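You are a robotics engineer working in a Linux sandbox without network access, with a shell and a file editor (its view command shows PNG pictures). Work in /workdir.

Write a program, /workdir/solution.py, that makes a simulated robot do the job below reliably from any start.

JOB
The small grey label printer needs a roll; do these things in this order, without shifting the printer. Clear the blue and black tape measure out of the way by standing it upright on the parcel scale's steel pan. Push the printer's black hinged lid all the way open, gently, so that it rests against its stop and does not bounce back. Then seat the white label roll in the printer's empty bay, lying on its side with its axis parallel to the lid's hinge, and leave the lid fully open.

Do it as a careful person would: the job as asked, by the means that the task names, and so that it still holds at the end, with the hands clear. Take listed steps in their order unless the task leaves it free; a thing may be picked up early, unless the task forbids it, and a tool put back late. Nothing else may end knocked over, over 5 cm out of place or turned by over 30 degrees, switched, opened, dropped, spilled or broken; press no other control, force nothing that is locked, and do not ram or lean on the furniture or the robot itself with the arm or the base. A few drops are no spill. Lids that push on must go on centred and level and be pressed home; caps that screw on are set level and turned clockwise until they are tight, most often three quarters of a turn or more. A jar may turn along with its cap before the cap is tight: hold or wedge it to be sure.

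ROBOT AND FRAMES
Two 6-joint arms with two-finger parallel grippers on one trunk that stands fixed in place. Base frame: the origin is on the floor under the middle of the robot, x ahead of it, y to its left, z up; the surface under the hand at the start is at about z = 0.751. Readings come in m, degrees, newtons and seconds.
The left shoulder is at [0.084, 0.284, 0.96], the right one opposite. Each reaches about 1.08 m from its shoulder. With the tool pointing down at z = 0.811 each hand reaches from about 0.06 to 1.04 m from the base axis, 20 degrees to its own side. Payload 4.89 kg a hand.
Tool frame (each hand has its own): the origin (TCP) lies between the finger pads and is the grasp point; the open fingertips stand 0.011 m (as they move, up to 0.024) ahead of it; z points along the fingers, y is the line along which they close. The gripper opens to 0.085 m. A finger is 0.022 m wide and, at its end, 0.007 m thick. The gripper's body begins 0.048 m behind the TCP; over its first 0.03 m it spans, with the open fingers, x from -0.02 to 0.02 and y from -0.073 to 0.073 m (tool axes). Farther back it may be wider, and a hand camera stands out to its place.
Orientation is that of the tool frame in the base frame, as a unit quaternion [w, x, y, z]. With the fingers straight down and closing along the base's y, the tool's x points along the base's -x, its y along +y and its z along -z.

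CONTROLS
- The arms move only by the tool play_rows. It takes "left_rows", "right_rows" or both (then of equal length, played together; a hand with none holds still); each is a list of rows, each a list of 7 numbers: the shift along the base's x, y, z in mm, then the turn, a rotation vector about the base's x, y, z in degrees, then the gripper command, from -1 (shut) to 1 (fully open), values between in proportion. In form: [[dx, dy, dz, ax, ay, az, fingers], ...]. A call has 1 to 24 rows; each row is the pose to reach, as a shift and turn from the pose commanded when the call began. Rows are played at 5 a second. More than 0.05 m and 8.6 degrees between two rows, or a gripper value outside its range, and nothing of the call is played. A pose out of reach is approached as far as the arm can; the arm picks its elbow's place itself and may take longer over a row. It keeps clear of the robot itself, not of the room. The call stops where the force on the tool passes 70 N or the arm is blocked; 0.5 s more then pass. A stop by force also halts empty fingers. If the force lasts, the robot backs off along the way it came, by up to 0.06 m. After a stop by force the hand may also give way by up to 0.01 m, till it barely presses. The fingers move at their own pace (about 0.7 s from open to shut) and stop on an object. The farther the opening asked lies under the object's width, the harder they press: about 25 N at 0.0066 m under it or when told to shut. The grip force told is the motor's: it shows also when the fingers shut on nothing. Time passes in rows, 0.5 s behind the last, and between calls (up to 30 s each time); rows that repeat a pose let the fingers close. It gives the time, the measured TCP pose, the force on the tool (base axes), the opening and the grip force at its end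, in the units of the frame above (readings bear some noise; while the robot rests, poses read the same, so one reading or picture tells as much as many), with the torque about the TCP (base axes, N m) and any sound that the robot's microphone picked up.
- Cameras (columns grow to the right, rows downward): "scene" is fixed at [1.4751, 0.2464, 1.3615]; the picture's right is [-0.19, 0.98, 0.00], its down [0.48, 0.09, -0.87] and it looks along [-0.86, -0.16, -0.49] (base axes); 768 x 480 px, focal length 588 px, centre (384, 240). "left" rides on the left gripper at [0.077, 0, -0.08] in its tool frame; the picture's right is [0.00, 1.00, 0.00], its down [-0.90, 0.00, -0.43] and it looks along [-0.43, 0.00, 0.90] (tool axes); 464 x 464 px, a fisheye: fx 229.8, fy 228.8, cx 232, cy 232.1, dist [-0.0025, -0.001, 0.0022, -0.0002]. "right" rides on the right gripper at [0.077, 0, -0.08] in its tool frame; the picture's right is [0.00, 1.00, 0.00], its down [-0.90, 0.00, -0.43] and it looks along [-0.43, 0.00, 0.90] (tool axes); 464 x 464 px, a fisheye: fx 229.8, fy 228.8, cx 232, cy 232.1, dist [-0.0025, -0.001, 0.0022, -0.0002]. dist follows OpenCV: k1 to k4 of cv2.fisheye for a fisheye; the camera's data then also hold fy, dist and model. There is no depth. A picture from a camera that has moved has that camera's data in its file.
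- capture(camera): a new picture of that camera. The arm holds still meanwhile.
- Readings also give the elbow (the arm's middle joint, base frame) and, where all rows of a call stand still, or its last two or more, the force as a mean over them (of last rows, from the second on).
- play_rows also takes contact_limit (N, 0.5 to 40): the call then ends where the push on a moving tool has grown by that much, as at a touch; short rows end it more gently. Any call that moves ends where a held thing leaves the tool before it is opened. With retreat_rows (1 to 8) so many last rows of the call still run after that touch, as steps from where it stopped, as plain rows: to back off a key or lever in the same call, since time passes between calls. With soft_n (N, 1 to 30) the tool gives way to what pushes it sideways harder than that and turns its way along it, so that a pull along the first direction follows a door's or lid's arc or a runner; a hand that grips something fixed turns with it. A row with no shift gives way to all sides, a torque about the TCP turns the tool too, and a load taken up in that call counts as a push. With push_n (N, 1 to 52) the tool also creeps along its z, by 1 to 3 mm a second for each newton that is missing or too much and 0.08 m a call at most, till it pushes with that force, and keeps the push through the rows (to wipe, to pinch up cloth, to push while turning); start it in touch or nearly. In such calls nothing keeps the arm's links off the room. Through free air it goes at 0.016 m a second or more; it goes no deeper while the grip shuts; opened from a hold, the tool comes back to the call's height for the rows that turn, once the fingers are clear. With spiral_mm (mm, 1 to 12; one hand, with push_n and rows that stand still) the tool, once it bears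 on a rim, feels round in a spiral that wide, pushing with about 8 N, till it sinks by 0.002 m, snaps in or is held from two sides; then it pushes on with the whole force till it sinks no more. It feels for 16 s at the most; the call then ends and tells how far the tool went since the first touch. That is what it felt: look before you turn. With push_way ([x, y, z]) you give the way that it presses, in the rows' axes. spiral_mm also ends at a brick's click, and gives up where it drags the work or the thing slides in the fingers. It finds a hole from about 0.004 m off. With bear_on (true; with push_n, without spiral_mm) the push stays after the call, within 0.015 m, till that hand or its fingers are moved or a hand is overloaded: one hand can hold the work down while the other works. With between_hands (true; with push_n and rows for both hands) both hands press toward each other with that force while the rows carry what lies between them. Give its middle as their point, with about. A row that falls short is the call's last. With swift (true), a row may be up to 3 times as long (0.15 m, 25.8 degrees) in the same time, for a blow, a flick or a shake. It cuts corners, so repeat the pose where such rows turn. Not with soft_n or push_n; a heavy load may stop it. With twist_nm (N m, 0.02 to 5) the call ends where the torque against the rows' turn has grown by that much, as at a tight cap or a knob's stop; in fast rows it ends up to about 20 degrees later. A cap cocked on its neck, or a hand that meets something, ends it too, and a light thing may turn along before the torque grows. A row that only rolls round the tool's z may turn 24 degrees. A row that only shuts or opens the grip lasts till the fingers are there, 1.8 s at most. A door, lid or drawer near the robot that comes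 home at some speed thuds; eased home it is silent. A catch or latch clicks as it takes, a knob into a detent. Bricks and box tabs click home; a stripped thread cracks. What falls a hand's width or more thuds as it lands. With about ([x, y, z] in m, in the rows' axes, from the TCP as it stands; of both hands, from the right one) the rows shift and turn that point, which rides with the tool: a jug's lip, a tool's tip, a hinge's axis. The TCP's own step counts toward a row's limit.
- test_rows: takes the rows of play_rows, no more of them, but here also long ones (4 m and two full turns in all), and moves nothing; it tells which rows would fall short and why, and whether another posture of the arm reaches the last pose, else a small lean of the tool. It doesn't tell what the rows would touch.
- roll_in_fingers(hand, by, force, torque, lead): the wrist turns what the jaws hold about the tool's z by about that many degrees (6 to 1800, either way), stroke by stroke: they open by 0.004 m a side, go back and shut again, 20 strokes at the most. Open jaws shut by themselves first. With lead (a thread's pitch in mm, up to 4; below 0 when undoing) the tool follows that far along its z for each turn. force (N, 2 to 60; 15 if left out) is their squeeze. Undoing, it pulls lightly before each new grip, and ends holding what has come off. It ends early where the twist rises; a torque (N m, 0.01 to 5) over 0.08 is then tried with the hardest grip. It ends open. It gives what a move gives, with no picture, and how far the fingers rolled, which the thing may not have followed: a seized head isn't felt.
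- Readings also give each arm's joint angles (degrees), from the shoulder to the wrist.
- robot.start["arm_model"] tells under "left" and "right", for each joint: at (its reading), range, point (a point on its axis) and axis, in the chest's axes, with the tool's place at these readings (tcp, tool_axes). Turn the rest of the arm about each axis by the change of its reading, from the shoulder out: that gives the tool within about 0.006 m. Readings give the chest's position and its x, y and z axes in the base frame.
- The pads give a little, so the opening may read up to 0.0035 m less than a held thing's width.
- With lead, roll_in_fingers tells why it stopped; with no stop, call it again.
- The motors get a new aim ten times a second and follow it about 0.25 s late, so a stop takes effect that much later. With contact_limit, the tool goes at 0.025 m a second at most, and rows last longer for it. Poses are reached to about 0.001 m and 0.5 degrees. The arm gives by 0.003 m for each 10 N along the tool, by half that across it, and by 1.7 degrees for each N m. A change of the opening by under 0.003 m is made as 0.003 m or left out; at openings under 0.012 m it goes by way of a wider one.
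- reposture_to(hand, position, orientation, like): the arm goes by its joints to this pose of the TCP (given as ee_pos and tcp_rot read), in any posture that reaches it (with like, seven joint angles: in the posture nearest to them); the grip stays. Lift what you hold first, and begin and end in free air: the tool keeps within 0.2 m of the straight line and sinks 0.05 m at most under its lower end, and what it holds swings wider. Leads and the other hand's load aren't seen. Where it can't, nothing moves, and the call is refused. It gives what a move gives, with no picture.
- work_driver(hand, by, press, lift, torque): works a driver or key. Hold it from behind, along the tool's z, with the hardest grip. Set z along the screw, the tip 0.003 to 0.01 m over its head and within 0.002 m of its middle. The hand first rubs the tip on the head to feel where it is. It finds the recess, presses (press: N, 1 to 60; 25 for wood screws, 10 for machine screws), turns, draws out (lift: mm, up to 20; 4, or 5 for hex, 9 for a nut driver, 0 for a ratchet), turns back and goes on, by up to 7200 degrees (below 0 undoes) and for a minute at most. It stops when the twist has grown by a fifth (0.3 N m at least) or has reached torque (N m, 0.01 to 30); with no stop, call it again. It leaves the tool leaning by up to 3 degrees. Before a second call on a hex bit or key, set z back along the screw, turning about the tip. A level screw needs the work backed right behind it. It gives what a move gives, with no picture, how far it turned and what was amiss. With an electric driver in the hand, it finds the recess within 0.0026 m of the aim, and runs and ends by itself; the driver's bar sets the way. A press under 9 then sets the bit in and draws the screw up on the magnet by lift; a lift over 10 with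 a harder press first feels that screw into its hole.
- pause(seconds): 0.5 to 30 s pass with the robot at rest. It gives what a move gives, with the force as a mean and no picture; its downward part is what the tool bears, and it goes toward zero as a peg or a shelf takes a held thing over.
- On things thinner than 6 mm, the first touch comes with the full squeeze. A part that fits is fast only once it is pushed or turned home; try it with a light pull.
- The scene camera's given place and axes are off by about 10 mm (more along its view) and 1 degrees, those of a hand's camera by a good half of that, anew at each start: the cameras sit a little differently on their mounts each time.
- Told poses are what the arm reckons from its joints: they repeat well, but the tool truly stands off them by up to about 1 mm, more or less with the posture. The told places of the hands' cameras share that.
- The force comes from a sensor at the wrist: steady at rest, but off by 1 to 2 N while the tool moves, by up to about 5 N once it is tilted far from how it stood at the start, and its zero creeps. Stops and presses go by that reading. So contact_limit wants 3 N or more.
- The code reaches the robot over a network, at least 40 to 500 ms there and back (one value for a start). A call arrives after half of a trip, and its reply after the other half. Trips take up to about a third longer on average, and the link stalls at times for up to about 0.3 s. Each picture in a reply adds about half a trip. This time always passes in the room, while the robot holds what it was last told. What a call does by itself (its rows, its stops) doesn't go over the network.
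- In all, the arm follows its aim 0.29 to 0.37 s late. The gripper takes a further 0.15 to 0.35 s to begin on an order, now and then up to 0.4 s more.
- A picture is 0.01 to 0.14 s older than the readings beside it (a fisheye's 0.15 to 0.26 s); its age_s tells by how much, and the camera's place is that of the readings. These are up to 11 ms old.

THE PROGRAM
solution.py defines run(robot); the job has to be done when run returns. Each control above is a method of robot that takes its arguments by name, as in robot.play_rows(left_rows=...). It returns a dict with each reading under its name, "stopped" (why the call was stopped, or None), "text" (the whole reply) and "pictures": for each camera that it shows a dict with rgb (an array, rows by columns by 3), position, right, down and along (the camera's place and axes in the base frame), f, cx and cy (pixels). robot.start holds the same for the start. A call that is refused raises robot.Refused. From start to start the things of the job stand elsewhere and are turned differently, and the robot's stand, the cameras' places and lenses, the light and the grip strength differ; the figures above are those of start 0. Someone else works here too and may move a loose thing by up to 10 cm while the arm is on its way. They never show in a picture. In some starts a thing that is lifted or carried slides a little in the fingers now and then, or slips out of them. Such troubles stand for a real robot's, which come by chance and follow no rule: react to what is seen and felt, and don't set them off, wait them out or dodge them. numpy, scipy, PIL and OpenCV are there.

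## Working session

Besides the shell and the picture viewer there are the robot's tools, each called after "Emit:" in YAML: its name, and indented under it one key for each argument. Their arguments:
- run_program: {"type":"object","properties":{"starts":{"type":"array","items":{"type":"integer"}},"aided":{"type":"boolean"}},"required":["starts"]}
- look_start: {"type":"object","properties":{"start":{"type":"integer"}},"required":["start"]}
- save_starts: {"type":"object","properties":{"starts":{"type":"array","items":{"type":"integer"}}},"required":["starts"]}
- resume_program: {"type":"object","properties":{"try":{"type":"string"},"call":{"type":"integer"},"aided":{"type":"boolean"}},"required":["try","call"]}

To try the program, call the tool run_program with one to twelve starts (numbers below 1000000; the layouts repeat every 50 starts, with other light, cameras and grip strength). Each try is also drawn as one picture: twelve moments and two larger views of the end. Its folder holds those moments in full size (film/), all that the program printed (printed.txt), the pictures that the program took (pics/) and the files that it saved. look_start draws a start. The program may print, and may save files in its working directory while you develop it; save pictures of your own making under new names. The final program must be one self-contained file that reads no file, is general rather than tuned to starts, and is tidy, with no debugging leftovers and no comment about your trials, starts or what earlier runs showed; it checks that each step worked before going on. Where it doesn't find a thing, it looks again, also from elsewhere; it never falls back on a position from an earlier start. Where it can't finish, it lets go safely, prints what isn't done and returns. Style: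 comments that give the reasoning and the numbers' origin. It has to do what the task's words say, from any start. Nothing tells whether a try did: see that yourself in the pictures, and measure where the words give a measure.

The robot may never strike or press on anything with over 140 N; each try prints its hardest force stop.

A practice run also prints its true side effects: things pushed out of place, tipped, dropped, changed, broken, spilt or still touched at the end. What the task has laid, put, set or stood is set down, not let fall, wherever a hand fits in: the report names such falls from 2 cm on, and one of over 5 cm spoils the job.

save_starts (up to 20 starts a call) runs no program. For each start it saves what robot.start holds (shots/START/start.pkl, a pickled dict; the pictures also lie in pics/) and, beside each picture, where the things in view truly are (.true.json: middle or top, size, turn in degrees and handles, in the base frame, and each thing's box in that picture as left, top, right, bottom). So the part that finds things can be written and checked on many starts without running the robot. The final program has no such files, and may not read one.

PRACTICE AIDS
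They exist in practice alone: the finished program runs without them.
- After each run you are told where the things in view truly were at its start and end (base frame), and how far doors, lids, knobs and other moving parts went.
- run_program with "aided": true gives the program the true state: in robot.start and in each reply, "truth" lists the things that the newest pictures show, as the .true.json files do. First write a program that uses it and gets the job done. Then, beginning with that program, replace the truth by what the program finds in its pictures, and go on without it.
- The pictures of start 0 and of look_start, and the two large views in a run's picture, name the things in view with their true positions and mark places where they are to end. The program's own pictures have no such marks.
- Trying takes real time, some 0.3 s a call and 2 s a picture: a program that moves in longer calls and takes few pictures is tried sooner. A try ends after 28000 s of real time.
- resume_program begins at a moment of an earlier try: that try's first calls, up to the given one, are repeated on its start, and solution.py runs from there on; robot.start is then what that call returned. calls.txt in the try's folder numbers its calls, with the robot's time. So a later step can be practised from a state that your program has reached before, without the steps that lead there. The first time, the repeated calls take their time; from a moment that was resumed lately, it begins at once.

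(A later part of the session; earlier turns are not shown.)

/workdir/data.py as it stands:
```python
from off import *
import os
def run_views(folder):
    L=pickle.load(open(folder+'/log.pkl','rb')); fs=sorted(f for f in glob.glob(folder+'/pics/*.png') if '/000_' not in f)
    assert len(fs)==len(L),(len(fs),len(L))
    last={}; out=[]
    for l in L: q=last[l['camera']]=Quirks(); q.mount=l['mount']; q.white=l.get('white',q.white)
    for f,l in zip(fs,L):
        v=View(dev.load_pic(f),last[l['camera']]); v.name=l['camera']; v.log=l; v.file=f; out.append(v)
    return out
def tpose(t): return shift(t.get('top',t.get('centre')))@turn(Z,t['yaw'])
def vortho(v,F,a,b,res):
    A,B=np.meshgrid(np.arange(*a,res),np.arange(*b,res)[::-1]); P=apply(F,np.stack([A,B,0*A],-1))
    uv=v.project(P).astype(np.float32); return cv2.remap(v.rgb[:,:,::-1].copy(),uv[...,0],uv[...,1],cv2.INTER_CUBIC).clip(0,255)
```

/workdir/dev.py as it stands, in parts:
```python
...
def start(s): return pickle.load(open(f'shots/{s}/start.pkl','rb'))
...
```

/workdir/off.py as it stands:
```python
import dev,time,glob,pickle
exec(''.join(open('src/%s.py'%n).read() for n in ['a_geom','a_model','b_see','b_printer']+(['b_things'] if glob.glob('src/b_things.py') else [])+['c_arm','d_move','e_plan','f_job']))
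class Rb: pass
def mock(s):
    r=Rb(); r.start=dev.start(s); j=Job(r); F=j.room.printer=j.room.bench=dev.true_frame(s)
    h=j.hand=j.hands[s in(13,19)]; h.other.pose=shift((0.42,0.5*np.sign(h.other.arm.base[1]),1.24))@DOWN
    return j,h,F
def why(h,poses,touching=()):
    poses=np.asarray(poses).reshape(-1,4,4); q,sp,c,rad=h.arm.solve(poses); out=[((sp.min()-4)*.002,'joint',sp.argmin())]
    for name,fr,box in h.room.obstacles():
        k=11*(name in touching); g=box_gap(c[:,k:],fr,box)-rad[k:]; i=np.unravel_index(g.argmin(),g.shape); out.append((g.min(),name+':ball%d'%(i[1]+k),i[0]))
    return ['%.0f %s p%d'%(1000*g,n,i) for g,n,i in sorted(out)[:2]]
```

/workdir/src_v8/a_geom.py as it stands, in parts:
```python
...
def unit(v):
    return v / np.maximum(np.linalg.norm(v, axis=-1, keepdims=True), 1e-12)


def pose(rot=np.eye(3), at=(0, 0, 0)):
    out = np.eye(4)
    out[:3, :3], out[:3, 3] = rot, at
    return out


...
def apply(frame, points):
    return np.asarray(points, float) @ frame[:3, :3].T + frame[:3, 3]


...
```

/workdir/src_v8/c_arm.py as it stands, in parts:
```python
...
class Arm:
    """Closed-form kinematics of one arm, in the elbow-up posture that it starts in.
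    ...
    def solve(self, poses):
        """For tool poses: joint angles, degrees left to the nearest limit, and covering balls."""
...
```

```bash
cd /workdir && cat > t87.py <<'E'
from data import *
import sys
np.set_printoptions(precision=3,suppress=True,linewidth=200)
st=dev.start(20); rows=[]
for f in sorted(glob.glob('runs/0[34]*_*')):
    try: C=pickle.load(open(f+'/calls.pkl','rb')); l=pickle.load(open(f+'/log.pkl','rb'))[-1]
    except Exception: continue
    B=l['bench']; side=l['camera']
    if B is None or side=='scene': continue
    arm=Arm(st,side)
    post=apply(B,np.r_[[(u,0.224,z) for u in(-0.395,-0.38,-0.365) for z in np.arange(-0.1,0.8,0.01)]])
    sw=apply(B,np.r_[[(u,v,z) for u in(-0.433,-0.41,-0.395) for v in (0.209,0.24,0.267) for z in np.linspace(0.232,0.32,9)]])
    for n,name,k,r in C:
        if name=='capture': continue
        P=pose(Rotation.from_quat(np.roll(r[side+'_tcp_rot'],-1)).as_matrix(),r[side+'_ee_pos'])
        q,sp,c,rad=arm.solve(P); c=c[0]; e,w=c[25],c[45]; a=unit(w-e); o=unit(c[48]-w); up=np.cross(a,o); up*=np.sign(up[2])
        for nm,pts in(('post',post),('sw',sw)):
            L=(pts-e)@np.array([a,o,up]).T; d=np.linalg.norm(L-np.clip(L[:,:1],0,0.392)*X,axis=1)
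            if d.min()<0.085 or 'leant' in r['text']: rows.append((d.min(),f[5:],n,nm,L[d.argmin()],'LEANT' if 'leant' in r['text'] else '',np.round(q[0,3:]),round(np.linalg.norm(c[11]-c[25:46],axis=1).min(),3)))
rows.sort(key=lambda r:r[0])
seen=set()
for r in rows:
    key=(r[1],r[3],round(r[4][0],2),r[5])
    if key in seen: continue
    seen.add(key)
    if r[0]<0.075 or r[5]: print('%.3f'%r[0],*r[1:])
E
python3 t87.py
```

```text
0.036 041_start104 52 sw [0.197 0.036 0.002]  [ 137.  104. -152.] 0.226
0.037 041_start104 76 sw [0.195 0.037 0.003]  [ 137.  105. -152.] 0.226
0.037 033_start4 51 sw [0.198 0.037 0.001]  [ 138.  104. -152.] 0.227
0.038 040_start104 49 sw [ 0.204  0.038 -0.001]  [136. 104.  27.] 0.201
0.040 034_start127 49 sw [ 0.188  0.039 -0.01 ]  [ 142.   99. -159.] 0.24
0.040 031_start7 45 sw [ 0.186  0.035 -0.019]  [139.  96.  19.] 0.204
0.040 040_start131 52 sw [ 0.188  0.039 -0.01 ]  [ 141.   99. -159.] 0.24
0.041 040_start107 53 sw [ 0.208  0.04  -0.009]  [140.  96.  18.] 0.204
0.042 031_start7 44 sw [ 0.208  0.04  -0.01 ]  [138.  96.  19.] 0.204
0.042 034_start124 47 sw [ 0.187  0.04  -0.01 ]  [141.  99.  21.] 0.202
0.042 033_start4 111 sw [ 0.102  0.042 -0.002]  [102. 111. 108.] 0.257
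0.042 040_start114 54 sw [ 0.187  0.04  -0.014]  [143.  99.  21.] 0.203
0.043 040_start107 51 sw [ 0.187  0.038 -0.02 ]  [140.  97.  19.] 0.203
0.043 033_start111 49 sw [ 0.19   0.042 -0.011]  [139.  96.  17.] 0.203
0.043 031_start57 49 sw [ 0.189  0.042 -0.011]  [141.  98.  20.] 0.203
0.043 031_start7 49 sw [0.205 0.043 0.001]  [161. 100.  19.] 0.198
0.044 041_start104 175 sw [0.113 0.043 0.003]  [104. 112. 108.] 0.256
0.044 033_start108 46 sw [ 0.199  0.04  -0.017]  [130.  94.  17.] 0.207
0.044 031_start77 69 sw [0.19  0.044 0.   ]  [ 143.  101. -157.] 0.235
0.044 033_start115 48 sw [ 0.191  0.044 -0.008]  [138.  96.  17.] 0.203
0.044 033_start4 113 sw [ 0.113  0.044 -0.002]  [ 93. 111. 108.] 0.257
0.044 033_start108 47 sw [ 0.213  0.043 -0.011]  [130.  94.  17.] 0.207
0.044 040_start104 123 sw [ 0.11   0.044 -0.   ]  [109. 112. 108.] 0.255
0.045 031_start60 44 sw [ 0.202  0.045 -0.001]  [128.  96.  17.] 0.203
0.045 040_start134 54 sw [ 0.204  0.045 -0.004]  [ 138.  101. -157.] 0.235
0.045 034_start127 47 sw [ 0.2    0.039 -0.022]  [ 139.   99. -159.] 0.24
0.045 041_start137 48 sw [ 0.196  0.045 -0.004]  [133.  95.  16.] 0.203
0.045 031_start7 43 sw [ 0.219  0.041 -0.019]  [136.  97.  19.] 0.204
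0.045 031_start77 67 sw [ 0.201  0.044 -0.009]  [ 141.  101. -157.] 0.235
0.045 032_start10 51 sw [ 0.2    0.045 -0.003]  [ 131.   96. -163.] 0.248
0.045 033_start105 47 sw [ 0.206  0.045 -0.002]  [126.  96.  16.] 0.203
0.045 041_start137 47 sw [0.194 0.045 0.003]  [133.  96.  17.] 0.203
0.046 041_start104 176 sw [ 0.125  0.045 -0.004]  [101. 112. 108.] 0.256
0.046 031_start10 51 sw [ 0.201  0.046 -0.003]  [131.  96.  16.] 0.203
0.046 034_start128 46 sw [ 0.201  0.043 -0.015]  [ 130.   93. -164.] 0.252
0.046 040_start107 48 sw [ 0.233  0.044 -0.014]  [137.  96.  18.] 0.204
0.046 040_start131 50 sw [ 0.2    0.041 -0.022]  [ 138.   99. -159.] 0.24
0.046 034_start116 46 sw [ 0.191  0.046 -0.003]  [136.  96.  17.] 0.203
0.046 034_start120 48 sw [0.19  0.046 0.002]  [140.  98.  19.] 0.202
0.046 034_start124 45 sw [ 0.2    0.041 -0.023]  [138.  99.  21.] 0.202
0.047 034_start118 49 sw [ 0.202  0.046 -0.004]  [135.  98.  20.] 0.202
0.047 041_start104 55 sw [0.226 0.047 0.   ]  [ 158.  108. -154.] 0.222
0.047 040_start104 127 sw [ 0.126  0.047 -0.005]  [101. 112. 108.] 0.256
0.047 033_start105 45 sw [ 0.203  0.047 -0.001]  [126.  96.  17.] 0.203
0.047 040_start104 121 sw [ 0.124  0.047 -0.003]  [100. 112. 109.] 0.255
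0.047 031_start57 44 sw [ 0.203  0.042 -0.022]  [139.  98.  20.] 0.203
0.047 040_start131 109 sw [ 0.108  0.047 -0.005]  [130. 106. 103.] 0.263
0.047 034_start127 54 sw [ 0.207  0.047 -0.   ]  [ 163.  102. -159.] 0.236
0.047 034_start117 47 sw [ 0.205  0.045 -0.015]  [ 131.   93. -164.] 0.252
0.047 034_start117 51 sw [ 0.204  0.045 -0.016]  [ 130.   93. -164.] 0.252
0.048 034_start120 46 sw [ 0.203  0.046 -0.011]  [137.  98.  19.] 0.202
0.048 033_start102 46 sw [ 0.204  0.047 -0.01 ]  [ 129.   93. -165.] 0.252
0.048 041_start130 47 sw [ 0.204  0.047 -0.005]  [130.  96.  16.] 0.202
0.048 040_start114 52 sw [ 0.221  0.046 -0.014]  [140.  99.  21.] 0.202
0.048 040_start114 107 sw [ 0.108  0.046 -0.015]  [131. 105. 104.] 0.263
0.048 034_start128 51 sw [ 0.217  0.048 -0.008]  [ 150.   96. -164.] 0.248
0.048 040_start114 58 sw [ 0.208  0.048 -0.003]  [165. 102.  20.] 0.196
0.049 033_start4 54 sw [0.226 0.049 0.   ]  [ 159.  108. -154.] 0.222
0.049 033_start115 45 sw [ 0.202  0.044 -0.021]  [134.  96.  17.] 0.203
0.049 041_start104 53 sw [0.218 0.049 0.003]  [ 160.  109. -154.] 0.222
0.049 033_start102 49 sw [ 0.22   0.049 -0.004]  [ 149.   95. -164.] 0.249
0.049 033_start111 54 sw [ 0.223  0.049 -0.002]  [157.  99.  17.] 0.199
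0.049 034_start124 51 sw [0.208 0.049 0.001]  [164. 102.  20.] 0.196
0.049 033_start102 47 sw [ 0.214  0.049 -0.004]  [ 151.   95. -164.] 0.249
0.049 034_start117 54 sw [ 0.228  0.049 -0.001]  [ 160.   96. -164.] 0.248
0.049 040_start104 57 sw [0.225 0.049 0.   ]  [158. 109.  27.] 0.193
0.049 033_start105 49 sw [0.239 0.049 0.003]  [149.  97.  15.] 0.199
0.050 031_start57 50 sw [0.209 0.05  0.   ]  [164. 102.  20.] 0.196
0.050 034_start117 43 sw [ 0.217  0.048 -0.012]  [ 129.   93. -164.] 0.251
0.050 034_start116 43 sw [ 0.205  0.047 -0.017]  [133.  96.  16.] 0.203
0.050 040_start131 58 sw [0.215 0.05  0.001]  [ 161.  103. -160.] 0.235
0.050 040_start131 56 sw [0.208 0.05  0.001]  [ 164.  103. -160.] 0.235
0.050 033_start108 43 sw [ 0.223  0.043 -0.025]  [127.  94.  17.] 0.207
0.050 031_start57 52 sw [0.216 0.05  0.002]  [162. 102.  20.] 0.196
0.050 033_start103 50 sw [ 0.186  0.049 -0.013]  [127.  93.  15.] 0.205
0.050 033_start4 52 sw [0.219 0.05  0.001]  [ 160.  109. -154.] 0.222
0.051 033_start103 49 sw [ 0.184  0.049 -0.011]  [127.  93.  15.] 0.205
0.051 034_start125 49 sw [ 0.2    0.051 -0.   ]  [134.  95.  15.] 0.202
0.051 034_start125 47 sw [ 0.206  0.051 -0.007]  [130.  95.  16.] 0.203
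0.051 033_start4 107 sw [ 0.122  0.051 -0.003]  [ 96. 110. 103.] 0.257
0.051 032_start10 55 sw [0.231 0.051 0.001]  [ 151.   98. -164.] 0.245
0.051 040_start104 55 sw [0.217 0.051 0.003]  [160. 109.  26.] 0.191
0.051 031_start10 55 sw [0.229 0.051 0.003]  [151.  98.  16.] 0.199
0.051 041_start136 54 sw [ 0.209  0.051 -0.   ]  [144.  93.  14.] 0.204
0.051 040_start107 104 sw [ 0.109  0.048 -0.017]  [132. 105. 103.] 0.263
0.052 041_start135 51 sw [ 0.197  0.052 -0.003]  [116.  93.  14.] 0.205
0.052 031_start4 30 sw [ 0.106  0.052 -0.002]  [ 97. 114. 111.] 0.254
0.052 032_start10 56 sw [0.236 0.052 0.001]  [ 150.   98. -163.] 0.245
0.052 034_start128 43 sw [ 0.225  0.047 -0.022]  [ 127.   94. -164.] 0.251
0.052 032_start4 29 sw [ 0.107  0.052 -0.003]  [ 98. 114. -70.] 0.124
0.052 031_start60 52 sw [ 0.235  0.052 -0.001]  [151.  99.  16.] 0.198
0.052 041_start136 50 sw [ 0.196  0.051 -0.011]  [122.  92.  14.] 0.206
0.052 033_start115 51 sw [0.217 0.052 0.002]  [159.  99.  17.] 0.197
0.052 034_start120 100 sw [ 0.107  0.052 -0.001]  [121. 104. -78.] 0.148
0.052 031_start60 51 sw [ 0.23   0.052 -0.001]  [153.  99.  16.] 0.198
0.052 033_start102 41 sw [ 0.227  0.049 -0.018]  [ 126.   93. -164.] 0.252
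0.053 041_start136 55 sw [ 0.22   0.051 -0.011]  [141.  93.  14.] 0.204
0.053 040_start129 49 sw [ 0.207  0.052 -0.004]  [117.  93.  14.] 0.204
0.053 031_start77 75 sw [0.209 0.053 0.003]  [ 165.  104. -158.] 0.231
0.053 040_start131 111 sw [ 0.125  0.047 -0.024]  [125. 106. 103.] 0.263
0.053 041_start138 52 sw [ 0.198  0.052 -0.01 ]  [121.  92.  13.] 0.206
0.053 034_start120 102 sw [ 0.117  0.052 -0.009]  [116. 104. -78.] 0.148
0.053 031_start77 51 sw [0.218 0.053 0.004]  [163. 104.  22.] 0.195
0.053 034_start116 49 sw [ 0.225  0.053 -0.003]  [158.  98.  16.] 0.198
0.053 034_start116 50 sw [ 0.225  0.053 -0.003]  [158.  98.  16.] 0.198
0.053 041_start138 50 sw [ 0.175  0.05  -0.018]  [121.  92.  14.] 0.206
0.053 041_start137 52 sw [ 0.228  0.053 -0.003]  [155.  99.  16.] 0.197
0.054 040_start129 53 sw [0.205 0.054 0.   ]  [120.  94.  14.] 0.203
0.054 041_start135 77 sw [ 0.195  0.054 -0.001]  [115.  93.  14.] 0.205
0.054 041_start138 53 sw [0.209 0.054 0.002]  [143.  93.  14.] 0.203
0.054 041_start130 55 sw [ 0.238  0.054 -0.003]  [153.  98.  16.] 0.198
0.054 039_start120 52 sw [ 0.074  0.054 -0.001] LEANT [ 95. 106. 147.] 0.265
0.054 031_start10 58 sw [0.244 0.054 0.001]  [162.  99.  16.] 0.197
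0.054 041_start138 55 sw [ 0.22   0.054 -0.008]  [141.  93.  14.] 0.204
0.054 033_start103 46 sw [ 0.216  0.051 -0.017]  [124.  93.  15.] 0.205
0.054 041_start130 53 sw [ 0.232  0.054 -0.001]  [156.  98.  16.] 0.198
0.055 039_start120 54 sw [ 0.076  0.054 -0.003] LEANT [ 95. 106. 147.] 0.266
0.055 033_start106 47 sw [ 0.188  0.053 -0.014]  [128.  93.  14.] 0.204
0.055 034_start120 53 sw [0.218 0.055 0.002]  [161. 102.  19.] 0.196
0.055 034_start118 51 sw [ 0.232  0.055 -0.004]  [157. 101.  19.] 0.196
0.055 041_start132 56 sw [0.18  0.055 0.004]  [115.  91.  13.] 0.206
0.055 031_start4 32 sw [ 0.12   0.055 -0.004]  [104. 116. 111.] 0.251
0.056 031_start77 125 sw [ 0.092  0.055 -0.003]  [118. 110. 106.] 0.257
0.056 032_start4 31 sw [ 0.121  0.055 -0.005]  [105. 116. -69.] 0.121
0.056 031_start10 60 sw [ 0.249  0.056 -0.001]  [161.  99.  16.] 0.196
0.056 034_start127 104 sw [ 0.086  0.056 -0.001]  [119. 111. 106.] 0.257
0.056 041_start137 58 sw [0.242 0.056 0.002]  [164. 100.  16.] 0.196
0.056 040_start134 59 sw [0.231 0.056 0.003]  [ 158.  105. -158.] 0.231
0.056 040_start134 57 sw [0.224 0.056 0.004]  [ 159.  105. -158.] 0.231
0.056 033_start108 100 sw [ 0.104  0.054 -0.016]  [127. 104. 102.] 0.264
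0.056 040_start114 108 sw [ 0.125  0.046 -0.033]  [126. 105. 103.] 0.263
0.056 041_start133 50 sw [ 0.177  0.055 -0.013]  [120.  92.  13.] 0.205
0.057 031_start60 100 sw [ 0.121  0.056 -0.004]  [114. 104. 101.] 0.264
0.057 031_start60 101 sw [ 0.125  0.056 -0.003]  [108. 104. 101.] 0.264
0.057 040_start129 60 sw [ 0.259  0.057 -0.001]  [153.  95.  13.] 0.2
0.057 034_start125 54 sw [ 0.234  0.057 -0.001]  [156.  98.  15.] 0.198
0.057 033_start106 50 sw [0.225 0.057 0.003]  [148.  94.  14.] 0.202
0.057 033_start115 112 sw [ 0.103  0.057 -0.002]  [123. 105. 102.] 0.263
0.057 034_start124 115 sw [ 0.087  0.057 -0.002]  [120. 110. 106.] 0.257
0.057 034_start125 55 sw [ 0.24   0.057 -0.003]  [153.  98.  16.] 0.198
0.057 031_start77 128 sw [ 0.1    0.057 -0.008]  [113. 111. 106.] 0.256
0.057 034_start118 28 sw [0.092 0.057 0.001]  [ 89. 106. -75.] 0.143
0.057 039_start120 32 sw [ 0.076  0.057 -0.004]  [ 95. 108. 141.] 0.264
0.058 033_start108 45 post [ 0.204  0.058 -0.002]  [130.  94.  17.] 0.207
0.058 031_start7 45 post [ 0.215  0.058 -0.001]  [139.  96.  19.] 0.204
0.058 041_start136 100 sw [0.12  0.058 0.001]  [126.  98. -83.] 0.163
0.058 031_start60 102 sw [0.137 0.058 0.002]  [105. 104. 101.] 0.264
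0.058 033_start108 47 post [ 0.206  0.058 -0.004]  [130.  94.  17.] 0.207
0.058 041_start133 54 sw [ 0.217  0.058 -0.002]  [143.  93.  13.] 0.203
0.058 040_start107 53 post [ 0.218  0.058 -0.002]  [140.  96.  18.] 0.204
0.058 040_start129 56 sw [0.244 0.058 0.003]  [144.  95.  14.] 0.2
0.058 040_start134 109 sw [0.106 0.058 0.002]  [107. 110. 105.] 0.257
0.058 040_start129 108 sw [ 0.143  0.058 -0.001]  [108.  98. -82.] 0.162
0.058 031_start7 110 sw [ 0.085  0.057 -0.014]  [121. 110. 106.] 0.257
0.059 032_start10 108 sw [ 0.121  0.058 -0.001]  [113. 104. 102.] 0.264
0.059 041_start135 59 sw [ 0.257  0.058 -0.003]  [148.  95.  14.] 0.2
0.059 041_start138 103 sw [ 0.125  0.058 -0.004]  [126.  97.  98.] 0.271
0.059 033_start105 100 sw [0.126 0.059 0.001]  [105. 104. 101.] 0.264
0.059 032_start10 106 sw [0.127 0.059 0.004]  [107. 104. 102.] 0.264
0.059 041_start132 51 sw [ 0.187  0.058 -0.009]  [112.  92.  13.] 0.205
0.059 041_start132 59 sw [ 0.228  0.059 -0.   ]  [136.  93.  13.] 0.204
0.059 041_start135 53 sw [ 0.238  0.059 -0.005]  [139.  95.  14.] 0.2
0.059 040_start129 105 sw [0.154 0.059 0.005]  [ 98.  98. -82.] 0.163
0.059 041_start132 57 sw [0.223 0.059 0.002]  [138.  93.  13.] 0.203
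0.059 041_start137 104 sw [ 0.116  0.059 -0.002]  [118. 104. 101.] 0.264
0.059 031_start10 126 sw [ 0.121  0.059 -0.001]  [113. 104. 101.] 0.264
0.059 031_start10 128 sw [ 0.126  0.059 -0.   ]  [108. 104. 101.] 0.264
0.059 040_start134 107 sw [0.104 0.059 0.004]  [106. 111. 105.] 0.256
0.059 034_start116 112 sw [ 0.109  0.059 -0.002]  [122. 104. 102.] 0.264
0.059 040_start114 105 sw [ 0.151  0.051 -0.031]  [125. 105. 103.] 0.263
0.059 040_start129 110 sw [0.156 0.059 0.003]  [ 99.  98. -82.] 0.162
0.059 032_start10 105 sw [0.137 0.059 0.005]  [104. 104. 101.] 0.264
0.060 034_start127 105 sw [ 0.102  0.057 -0.019]  [116. 111. 106.] 0.256
0.060 040_start134 111 sw [0.119 0.06  0.001]  [ 98. 110. 106.] 0.257
0.060 039_start120 49 sw [0.068 0.06  0.002]  [ 84. 106. 148.] 0.265
0.060 041_start135 86 sw [0.251 0.06  0.   ]  [150.  95.  14.] 0.201
0.060 041_start138 105 sw [ 0.137  0.058 -0.015]  [121.  97.  98.] 0.271
0.060 040_start107 50 post [ 0.215  0.06  -0.002]  [139.  97.  19.] 0.203
0.060 034_start116 114 sw [ 0.119  0.059 -0.01 ]  [117. 104. 102.] 0.264
0.060 041_start135 81 sw [0.232 0.06  0.005]  [139.  95.  14.] 0.201
0.060 033_start106 94 sw [0.122 0.06  0.005]  [126.  98. -83.] 0.163
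0.060 033_start105 96 sw [ 0.137  0.06  -0.003]  [ 96. 104. 102.] 0.264
0.060 033_start115 113 sw [ 0.118  0.057 -0.019]  [119. 105. 102.] 0.263
0.060 034_start128 46 post [ 0.207  0.06  -0.   ]  [ 130.   93. -164.] 0.252
0.061 041_start135 141 sw [ 0.145  0.061 -0.001]  [102.  97.  96.] 0.271
0.061 040_start107 106 sw [ 0.125  0.05  -0.034]  [127. 106. 103.] 0.262
0.061 041_start135 139 sw [ 0.144  0.061 -0.002]  [108.  97.  96.] 0.271
0.061 031_start10 124 sw [0.138 0.06  0.004]  [105. 104. 101.] 0.264
0.061 031_start57 99 sw [ 0.087  0.06  -0.009]  [121. 111. 105.] 0.256
0.061 033_start101 50 sw [ 0.222  0.061 -0.   ]  [153.  94.  13.] 0.202
0.061 034_start118 29 sw [0.109 0.061 0.005]  [ 97. 107. -75.] 0.14
0.061 044_start169 58 post [ 0.321  0.061 -0.001] LEANT [122. 107. -49.] 0.132
0.061 034_start128 111 sw [ 0.105  0.059 -0.015]  [126. 104. 101.] 0.264
0.061 041_start136 102 sw [ 0.136  0.058 -0.019]  [121.  98. -83.] 0.163
0.061 033_start101 45 sw [ 0.21   0.06  -0.009]  [130.  93.  13.] 0.204
0.061 034_start124 117 sw [ 0.101  0.058 -0.019]  [115. 111. 106.] 0.257
0.061 034_start127 101 sw [ 0.105  0.056 -0.025]  [114. 111. 105.] 0.257
0.061 033_start101 51 sw [ 0.227  0.061 -0.001]  [151.  94.  13.] 0.202
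0.061 041_start130 100 sw [ 0.124  0.061 -0.002]  [110. 104. 101.] 0.264
0.062 041_start135 142 sw [ 0.156  0.062 -0.   ]  [99. 97. 96.] 0.271
0.062 041_start104 52 post [ 0.233  0.062 -0.001]  [ 137.  104. -152.] 0.226
0.062 044_start169 83 post [ 0.318  0.062 -0.002]  [125. 111. 132.] 0.261
0.062 034_start127 49 post [0.221 0.062 0.   ]  [ 142.   99. -159.] 0.24
0.062 041_start104 29 sw [0.091 0.061 0.011]  [ 88. 119. -66.] 0.113
0.062 040_start104 115 sw [0.341 0.059 0.016] LEANT [ 140.   64. -124.] 0.254
0.062 034_start117 51 post [ 0.21   0.062 -0.001]  [ 130.   93. -164.] 0.252
0.062 040_start131 52 post [0.221 0.062 0.   ]  [ 141.   99. -159.] 0.24
0.062 033_start106 96 sw [ 0.137  0.06  -0.016]  [121.  98. -83.] 0.164
0.062 031_start10 29 sw [0.096 0.062 0.002]  [ 87. 106. 105.] 0.263
< truncated lines 210-247 >
...7 44 post [0.227 0.064 0.003]  [139.  98.  20.] 0.203
0.064 033_start102 44 post [ 0.213  0.064 -0.003]  [ 129.   93. -164.] 0.252
0.064 031_start57 49 post [ 0.223  0.064 -0.002]  [141.  98.  20.] 0.203
0.064 034_start126 46 sw [ 0.193  0.064 -0.009]  [128.  92.  12.] 0.203
0.064 033_start109 27 sw [ 0.101  0.063 -0.012]  [98. 95. 96.] 0.274
0.065 039_start120 81 sw [0.095 0.065 0.003]  [118. 110. 105.] 0.257
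0.065 035_start120 90 sw [0.065 0.064 0.004]  [105. 105. -85.] 0.152
0.065 033_start109 51 sw [0.228 0.065 0.004]  [148.  94.  13.] 0.202
0.065 039_start120 82 sw [ 0.104  0.065 -0.004]  [113. 111. 105.] 0.256
0.065 033_start115 48 post [0.226 0.065 0.001]  [138.  96.  17.] 0.203
0.065 034_start125 101 sw [0.118 0.065 0.002]  [117. 104. 100.] 0.264
0.065 034_start125 99 sw [ 0.126  0.065 -0.004]  [110. 104. 101.] 0.264
0.065 034_start126 45 sw [ 0.196  0.064 -0.012]  [127.  92.  12.] 0.203
0.065 034_start122 52 sw [0.229 0.065 0.003]  [149.  94.  12.] 0.201
0.065 031_start7 28 sw [ 0.042  0.065 -0.005]  [ 85. 113. -71.] 0.126
0.065 031_start57 101 sw [ 0.102  0.06  -0.025]  [117. 111. 105.] 0.256
0.065 039_start120 47 sw [ 0.062  0.065 -0.001]  [ 82. 107. 146.] 0.263
0.065 033_start111 46 post [ 0.226  0.065 -0.   ]  [135.  97.  18.] 0.203
0.065 033_start112 52 sw [ 0.236  0.065 -0.002]  [147.  94.  12.] 0.201
0.065 031_start10 31 sw [0.113 0.065 0.001]  [ 96. 107. 105.] 0.262
0.065 034_start117 25 sw [ 0.071  0.061 -0.025]  [ 97. 105. 102.] 0.263
0.065 039_start120 79 sw [ 0.108  0.065 -0.01 ]  [111. 110. 105.] 0.257
0.066 033_start108 49 post [0.242 0.065 0.002]  [152.  97.  18.] 0.202
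0.066 034_start122 50 sw [0.222 0.065 0.004]  [152.  94.  12.] 0.201
0.066 034_start127 31 sw [0.052 0.066 0.   ]  [ 90. 115. 109.] 0.252
0.066 033_start109 49 sw [0.223 0.065 0.004]  [150.  94.  13.] 0.201
0.066 031_start77 123 sw [ 0.12   0.058 -0.031]  [110. 111. 106.] 0.256
0.066 031_start60 44 post [0.238 0.066 0.002]  [128.  96.  17.] 0.203
0.066 034_start120 30 sw [ 0.068  0.066 -0.004]  [ 90. 110. 108.] 0.259
0.066 040_start107 54 post [ 0.25   0.066 -0.001]  [161.  99.  18.] 0.199
0.066 033_start109 43 sw [ 0.237  0.065 -0.012]  [125.  93.  12.] 0.203
0.066 033_start108 27 sw [ 0.056  0.065 -0.013]  [ 93. 109. 106.] 0.259
0.066 041_start137 48 post [0.231 0.066 0.003]  [133.  95.  16.] 0.203
0.066 031_start77 26 sw [ 0.057  0.066 -0.001]  [ 90. 115. -72.] 0.124
0.066 033_start111 99 sw [ 0.091  0.066 -0.003]  [121. 110. 104.] 0.257
0.066 034_start122 44 sw [ 0.237  0.065 -0.013]  [126.  93.  12.] 0.203
0.066 032_start10 53 post [0.236 0.066 0.001]  [ 130.   96. -163.] 0.248
0.066 031_start60 29 sw [ 0.112  0.066 -0.003]  [ 97. 107. -76.] 0.141
0.066 033_start102 101 sw [ 0.121  0.063 -0.021]  [119. 104. 100.] 0.264
0.066 033_start108 51 post [0.249 0.066 0.   ]  [150.  97.  18.] 0.202
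0.066 032_start10 51 post [0.235 0.066 0.003]  [ 131.   96. -163.] 0.248
0.066 034_start126 50 sw [ 0.231  0.066 -0.   ]  [150.  93.  12.] 0.201
0.066 033_start105 42 post [ 0.247  0.066 -0.004]  [124.  96.  17.] 0.203
0.066 031_start7 49 post [0.249 0.066 0.001]  [161. 100.  19.] 0.198
0.066 041_start137 46 post [ 0.238  0.066 -0.004]  [130.  96.  16.] 0.203
0.066 033_start105 47 post [0.241 0.066 0.003]  [126.  96.  16.] 0.203
0.066 040_start107 56 post [ 0.258  0.066 -0.002]  [160.  99.  18.] 0.199
0.067 034_start121 49 sw [ 0.226  0.067 -0.001]  [153.  93.  12.] 0.202
0.067 040_start131 112 sw [ 0.148  0.049 -0.045]  [121. 106. 103.] 0.263
0.067 031_start10 51 post [0.236 0.067 0.003]  [131.  96.  16.] 0.203
0.067 034_start126 52 sw [ 0.237  0.067 -0.002]  [148.  94.  12.] 0.201
0.067 031_start7 51 post [ 0.257  0.067 -0.002]  [159. 100.  19.] 0.198
0.067 033_start108 98 sw [ 0.145  0.059 -0.032]  [120. 104. 102.] 0.264
0.067 031_start57 29 sw [0.043 0.067 0.001]  [ 84. 114. -71.] 0.125
0.067 041_start132 105 sw [ 0.146  0.067 -0.002]  [112.  97.  96.] 0.271
0.067 034_start126 44 sw [ 0.224  0.065 -0.014]  [124.  92.  12.] 0.203
0.067 034_start128 113 sw [ 0.12   0.059 -0.032]  [121. 104. 102.] 0.264
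0.067 034_start116 28 sw [ 0.089  0.067 -0.008]  [ 95. 107. -77.] 0.142
0.067 034_start125 103 sw [ 0.14   0.066 -0.013]  [109. 104. 101.] 0.264
0.067 041_start132 106 sw [ 0.14   0.067 -0.004]  [119.  97.  96.] 0.271
0.067 034_start121 47 sw [ 0.216  0.066 -0.011]  [131.  92.  12.] 0.203
0.067 041_start136 52 post [0.204 0.067 0.001]  [121.  92.  14.] 0.207
0.067 034_start116 46 post [ 0.231  0.067 -0.004]  [136.  96.  17.] 0.203
0.067 041_start139 59 sw [ 0.198  0.067 -0.008]  [114.  90.  10.] 0.204
0.067 034_start121 44 sw [ 0.214  0.067 -0.01 ]  [131.  93.  12.] 0.202
0.067 031_start77 69 post [0.228 0.067 0.001]  [ 143.  101. -157.] 0.235
0.067 033_start4 111 post [ 0.134  0.067 -0.002]  [102. 111. 108.] 0.257
0.067 031_start57 98 sw [ 0.105  0.06  -0.03 ]  [115. 111. 105.] 0.256
0.067 034_start122 26 sw [ 0.1    0.065 -0.02 ]  [100.  95.  93.] 0.272
0.068 034_start116 43 post [ 0.236  0.068 -0.002]  [133.  96.  16.] 0.203
0.068 041_start136 48 post [ 0.207  0.068 -0.001]  [121.  92.  14.] 0.206
0.068 033_start105 183 sw [ 0.193  0.067 -0.012]  [131. 101. 135.] 0.274
0.068 041_start139 57 sw [0.214 0.068 0.004]  [136.  91.  10.] 0.203
0.068 034_start118 102 sw [ 0.124  0.068 -0.003]  [102. 111. 104.] 0.256
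0.068 041_start132 104 sw [ 0.16   0.067 -0.011]  [110.  97.  96.] 0.271
0.068 034_start124 29 sw [0.051 0.068 0.001]  [ 90. 115. -71.] 0.123
0.068 034_start128 49 post [ 0.25   0.068 -0.003]  [ 152.   96. -164.] 0.248
0.068 040_start134 54 post [0.237 0.068 0.004]  [ 138.  101. -157.] 0.235
0.068 033_start103 50 post [0.218 0.068 0.003]  [127.  93.  15.] 0.205
0.068 041_start104 170 sw [ 0.209  0.066 -0.018]  [114. 113. 110.] 0.255
0.068 040_start104 120 sw [ 0.208  0.066 -0.018]  [114. 113. 110.] 0.255
0.068 041_start130 47 post [ 0.239  0.068 -0.001]  [130.  96.  16.] 0.202
0.068 034_start120 48 post [0.229 0.068 0.001]  [140.  98.  19.] 0.202
0.069 034_start118 49 post [0.236 0.069 0.004]  [135.  98.  20.] 0.202
0.069 041_start138 52 post [0.206 0.068 0.005]  [121.  92.  13.] 0.206
0.069 033_start106 24 sw [ 0.083  0.068 -0.009]  [ 85.  99. 100.] 0.27
0.069 033_start115 30 sw [0.06  0.069 0.001]  [ 87. 110. 104.] 0.257
0.069 033_start101 107 sw [ 0.162  0.066 -0.018]  [124.  97. -84.] 0.165
0.069 031_start4 29 sw [0.125 0.069 0.   ]  [102. 116. 113.] 0.251
0.069 034_start125 30 sw [0.087 0.069 0.005]  [ 88. 105. 102.] 0.263
0.069 034_start117 48 post [ 0.251  0.069 -0.002]  [ 152.   96. -164.] 0.248
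0.069 034_start127 32 sw [ 0.07   0.068 -0.011]  [ 96. 116. 110.] 0.25
0.069 041_start130 52 post [0.234 0.069 0.004]  [133.  96.  16.] 0.202
0.069 041_start139 61 sw [ 0.234  0.069 -0.   ]  [147.  91.  10.] 0.203
0.069 033_start111 102 sw [ 0.106  0.066 -0.019]  [117. 110. 104.] 0.256
0.069 040_start114 105 post [0.151 0.069 0.001]  [125. 105. 103.] 0.263
0.069 041_start139 62 sw [ 0.239  0.069 -0.002]  [144.  91.  10.] 0.203
0.069 040_start129 27 sw [0.135 0.069 0.   ]  [ 94. 102. 102.] 0.267
0.069 034_start117 101 sw [ 0.121  0.061 -0.033]  [122. 105. -79.] 0.148
0.069 033_start102 49 post [ 0.26   0.069 -0.001]  [ 149.   95. -164.] 0.249
0.069 040_start114 107 post [0.137 0.069 0.   ]  [131. 105. 104.] 0.263
0.069 041_start104 175 post [ 0.145  0.069 -0.   ]  [104. 112. 108.] 0.256
0.069 034_start120 31 sw [ 0.084  0.069 -0.003]  [ 97. 112. 109.] 0.256
0.069 034_start122 110 sw [ 0.126  0.069 -0.003]  [128.  97. -85.] 0.165
0.069 034_start116 110 sw [ 0.139  0.061 -0.033]  [113. 105. 101.] 0.263
0.069 031_start77 28 sw [ 0.072  0.069 -0.001]  [ 96. 116. -71.] 0.121
0.070 031_start77 71 post [0.225 0.069 0.003]  [ 144.  101. -157.] 0.234
0.070 041_start139 50 sw [ 0.216  0.068 -0.015]  [110.  91.  10.] 0.204
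0.070 033_start102 47 post [0.253 0.07  0.002]  [ 151.   95. -164.] 0.249
0.070 033_start109 102 sw [0.126 0.07  0.003]  [127.  97.  95.] 0.271
0.070 033_start112 98 sw [ 0.139  0.07  -0.003]  [122.  97. -85.] 0.167
0.070 033_start112 99 sw [ 0.146  0.07  -0.004]  [117.  97. -85.] 0.167
0.070 040_start129 104 sw [ 0.246  0.068 -0.013]  [115.  98. -81.] 0.162
0.070 033_start4 113 post [ 0.145  0.07  -0.   ]  [ 93. 111. 108.] 0.257
0.070 041_start104 172 post [0.146 0.07  0.003]  [103. 112. 108.] 0.256
0.070 034_start121 42 sw [ 0.241  0.068 -0.016]  [129.  93.  12.] 0.202
0.070 033_start111 30 sw [ 0.054  0.07  -0.003]  [ 88. 111. -74.] 0.132
0.070 040_start114 109 sw [ 0.183  0.056 -0.042]  [122. 105. 104.] 0.263
0.070 034_start117 54 post [ 0.273  0.07  -0.002]  [ 160.   96. -164.] 0.248
0.070 040_start104 123 post [0.142 0.07  0.001]  [109. 112. 108.] 0.255
0.070 033_start103 100 sw [0.112 0.07  0.   ]  [122. 104.  99.] 0.263
0.070 040_start131 109 post [0.142 0.07  0.   ]  [130. 106. 103.] 0.263
0.071 041_start136 98 sw [ 0.195  0.062 -0.033]  [117.  97. -83.] 0.164
0.071 041_start138 101 sw [ 0.179  0.063 -0.033]  [117.  98.  97.] 0.271
0.071 034_start127 100 sw [ 0.119  0.057 -0.041]  [111. 111. 106.] 0.257
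0.071 041_start133 31 sw [0.09  0.071 0.003]  [ 90. 100. -83.] 0.159
0.071 040_start131 111 post [ 0.152  0.071 -0.002]  [125. 106. 103.] 0.263
0.071 041_start135 51 post [ 0.234  0.071 -0.001]  [116.  93.  14.] 0.205
0.071 041_start136 54 post [0.25  0.071 0.002]  [144.  93.  14.] 0.204
0.071 033_start105 49 post [ 0.281  0.071 -0.002]  [149.  97.  15.] 0.199
0.071 041_start136 55 post [ 0.256  0.071 -0.001]  [141.  93.  14.] 0.204
0.071 033_start101 104 sw [ 0.181  0.068 -0.02 ]  [122.  97. -84.] 0.165
0.071 034_start117 52 post [ 0.265  0.071 -0.   ]  [ 162.   96. -164.] 0.247
0.071 039_start120 78 sw [ 0.121  0.066 -0.027]  [108. 110. 105.] 0.257
0.071 033_start103 102 sw [ 0.123  0.07  -0.009]  [117. 104.  99.] 0.263
0.071 034_start125 49 post [ 0.24   0.071 -0.002]  [134.  95.  15.] 0.202
0.071 034_start127 54 post [0.25  0.071 0.   ]  [ 163.  102. -159.] 0.236
0.071 034_start125 31 sw [ 0.105  0.071 -0.004]  [ 96. 107. 102.] 0.261
0.071 033_start115 109 sw [ 0.138  0.058 -0.041]  [114. 104. 102.] 0.264
0.071 033_start111 54 post [0.262 0.071 0.003]  [157.  99.  17.] 0.199
0.071 040_start104 119 sw [ 0.268  0.071 -0.008]  [122.  92.  12.] 0.203
0.071 040_start114 109 post [0.164 0.071 0.005]  [122. 105. 104.] 0.263
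0.071 044_start169 103 post [0.326 0.071 0.004]  [125. 106. -52.] 0.134
0.071 034_start127 55 post [ 0.258  0.071 -0.002]  [ 161.  102. -159.] 0.235
0.071 033_start103 30 sw [0.076 0.071 0.001]  [ 86. 105. 102.] 0.264
0.071 041_start104 176 post [ 0.156  0.071 -0.001]  [101. 112. 108.] 0.256
0.071 033_start109 104 sw [ 0.142  0.069 -0.017]  [122.  97.  95.] 0.271
0.071 034_start126 98 sw [ 0.131  0.071 -0.   ]  [125.  97.  95.] 0.271
0.071 034_start124 30 sw [ 0.069  0.071 -0.011]  [ 96. 116. -70.] 0.12
0.072 040_start107 104 post [ 0.138  0.072 -0.001]  [132. 105. 103.] 0.263
0.072 033_start106 47 post [0.221 0.072 0.002]  [128.  93.  14.] 0.204
0.072 040_start129 49 post [ 0.244  0.072 -0.004]  [117.  93.  14.] 0.204
0.072 033_start106 97 sw [ 0.182  0.064 -0.033]  [117.  98. -83.] 0.163
0.072 033_start103 99 sw [ 0.126  0.07  -0.015]  [116. 104.  99.] 0.263
0.072 033_start102 22 sw [ 0.063  0.072 -0.003]  [ 83. 105. 105.] 0.265
0.072 040_start114 58 post [ 0.251  0.072 -0.002]  [165. 102.  20.] 0.196
0.072 034_start117 98 sw [ 0.125  0.061 -0.039]  [120. 105. -79.] 0.148
0.072 040_start107 103 post [ 0.15   0.072 -0.   ]  [125. 105. 103.] 0.263
0.072 040_start131 107 post [0.167 0.072 0.002]  [120. 105. 104.] 0.263
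0.072 034_start124 112 sw [ 0.121  0.06  -0.041]  [111. 111. 105.] 0.256
0.072 033_start106 42 post [ 0.226  0.072 -0.004]  [125.  93.  14.] 0.204
0.072 040_start114 104 post [ 0.167  0.072 -0.004]  [123. 106. 104.] 0.263
0.072 040_start114 60 post [ 0.259  0.072 -0.004]  [163. 102.  20.] 0.196
0.072 034_start126 99 sw [ 0.143  0.072 -0.011]  [120.  97.  95.] 0.271
0.073 040_start104 127 post [ 0.157  0.073 -0.002]  [101. 112. 108.] 0.256
0.073 034_start124 107 sw [ 0.246  0.072 -0.009]  [ 106.   82. -123.] 0.228
0.073 031_start10 55 post [ 0.272  0.073 -0.001]  [151.  98.  16.] 0.199
0.073 041_start137 27 sw [0.074 0.073 0.003]  [ 85. 110. -75.] 0.135
0.073 034_start124 51 post [0.251 0.073 0.002]  [164. 102.  20.] 0.196
0.073 041_start138 55 post [0.255 0.073 0.001]  [141.  93.  14.] 0.204
0.073 031_start57 50 post [0.252 0.073 0.001]  [164. 102.  20.] 0.196
0.073 032_start10 55 post [ 0.274  0.073 -0.003]  [ 151.   98. -164.] 0.245
0.073 041_start104 55 post [0.26  0.073 0.004]  [ 158.  108. -154.] 0.222
0.073 041_start133 48 post [0.214 0.073 0.004]  [117.  92.  13.] 0.205
0.073 034_start122 111 sw [ 0.144  0.07  -0.022]  [124.  97. -85.] 0.165
0.073 033_start112 100 sw [ 0.163  0.07  -0.02 ]  [113.  97. -85.] 0.166
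0.073 031_start57 52 post [0.26  0.073 0.   ]  [162. 102.  20.] 0.196
0.073 041_start138 53 post [0.249 0.073 0.004]  [143.  93.  14.] 0.203
0.073 040_start107 102 sw [ 0.185  0.059 -0.043]  [123. 106. 103.] 0.263
0.073 041_start132 56 post [ 0.221  0.073 -0.004]  [115.  91.  13.] 0.206
0.073 044_start169 62 post [0.339 0.073 0.003]  [124. 107. -48.] 0.131
0.073 040_start131 58 post [ 0.259  0.073 -0.001]  [ 161.  103. -160.] 0.235
0.073 040_start131 56 post [0.251 0.073 0.002]  [ 164.  103. -160.] 0.235
0.074 034_start124 105 sw [ 0.242  0.073 -0.012]  [ 105.   82. -122.] 0.227
0.074 033_start111 31 sw [ 0.072  0.072 -0.015]  [ 95. 112. -73.] 0.13
0.074 034_start124 53 post [ 0.259  0.074 -0.001]  [161. 103.  21.] 0.196
0.074 031_start60 52 post [0.273 0.074 0.002]  [151.  99.  16.] 0.198
0.074 040_start107 102 post [0.165 0.074 0.003]  [123. 106. 103.] 0.263
0.074 033_start109 101 sw [ 0.146  0.07  -0.024]  [120.  97.  96.] 0.271
0.074 034_start121 96 sw [ 0.126  0.073 -0.013]  [130.  97.  95.] 0.27
0.074 033_start101 27 sw [ 0.088  0.072 -0.019]  [ 98. 100. -84.] 0.159
0.074 033_start115 51 post [0.261 0.074 0.002]  [159.  99.  17.] 0.197
0.075 033_start115 53 post [ 0.267  0.075 -0.001]  [157.  99.  17.] 0.197
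0.075 034_start122 108 sw [ 0.169  0.071 -0.021]  [122.  97. -85.] 0.165
0.075 034_start116 49 post [ 0.269  0.074 -0.003]  [158.  98.  16.] 0.198
0.075 033_start4 54 post [ 0.266  0.075 -0.004]  [ 159.  108. -154.] 0.222
0.075 034_start120 102 post [ 0.15   0.075 -0.   ]  [116. 104. -78.] 0.148
0.075 034_start121 25 sw [ 0.141  0.071 -0.025]  [103.  95.  93.] 0.272
0.075 034_start120 100 post [0.142 0.075 0.002]  [121. 104. -78.] 0.148
0.077 039_start120 52 post [ 0.109  0.077 -0.003] LEANT [ 95. 106. 147.] 0.265
0.086 040_start104 115 post [0.391 0.086 0.005] LEANT [ 140.   64. -124.] 0.254
0.091 040_start104 116 sw [0.277 0.082 0.039] LEANT [ 147.   65. -121.] 0.251
0.110 040_start104 116 post [ 0.364  0.11  -0.002] LEANT [ 147.   65. -121.] 0.251
0.119 044_start169 60 sw [0.348 0.074 0.093] LEANT [121. 108. -49.] 0.13
0.151 044_start169 58 sw [0.337 0.071 0.133] LEANT [122. 107. -49.] 0.132
0.250 039_start120 55 post [0.226 0.25  0.005] LEANT [ 69. 129.  69.] 0.202
0.256 039_start120 55 sw [ 0.214  0.216 -0.136] LEANT [ 69. 129.  69.] 0.202
```

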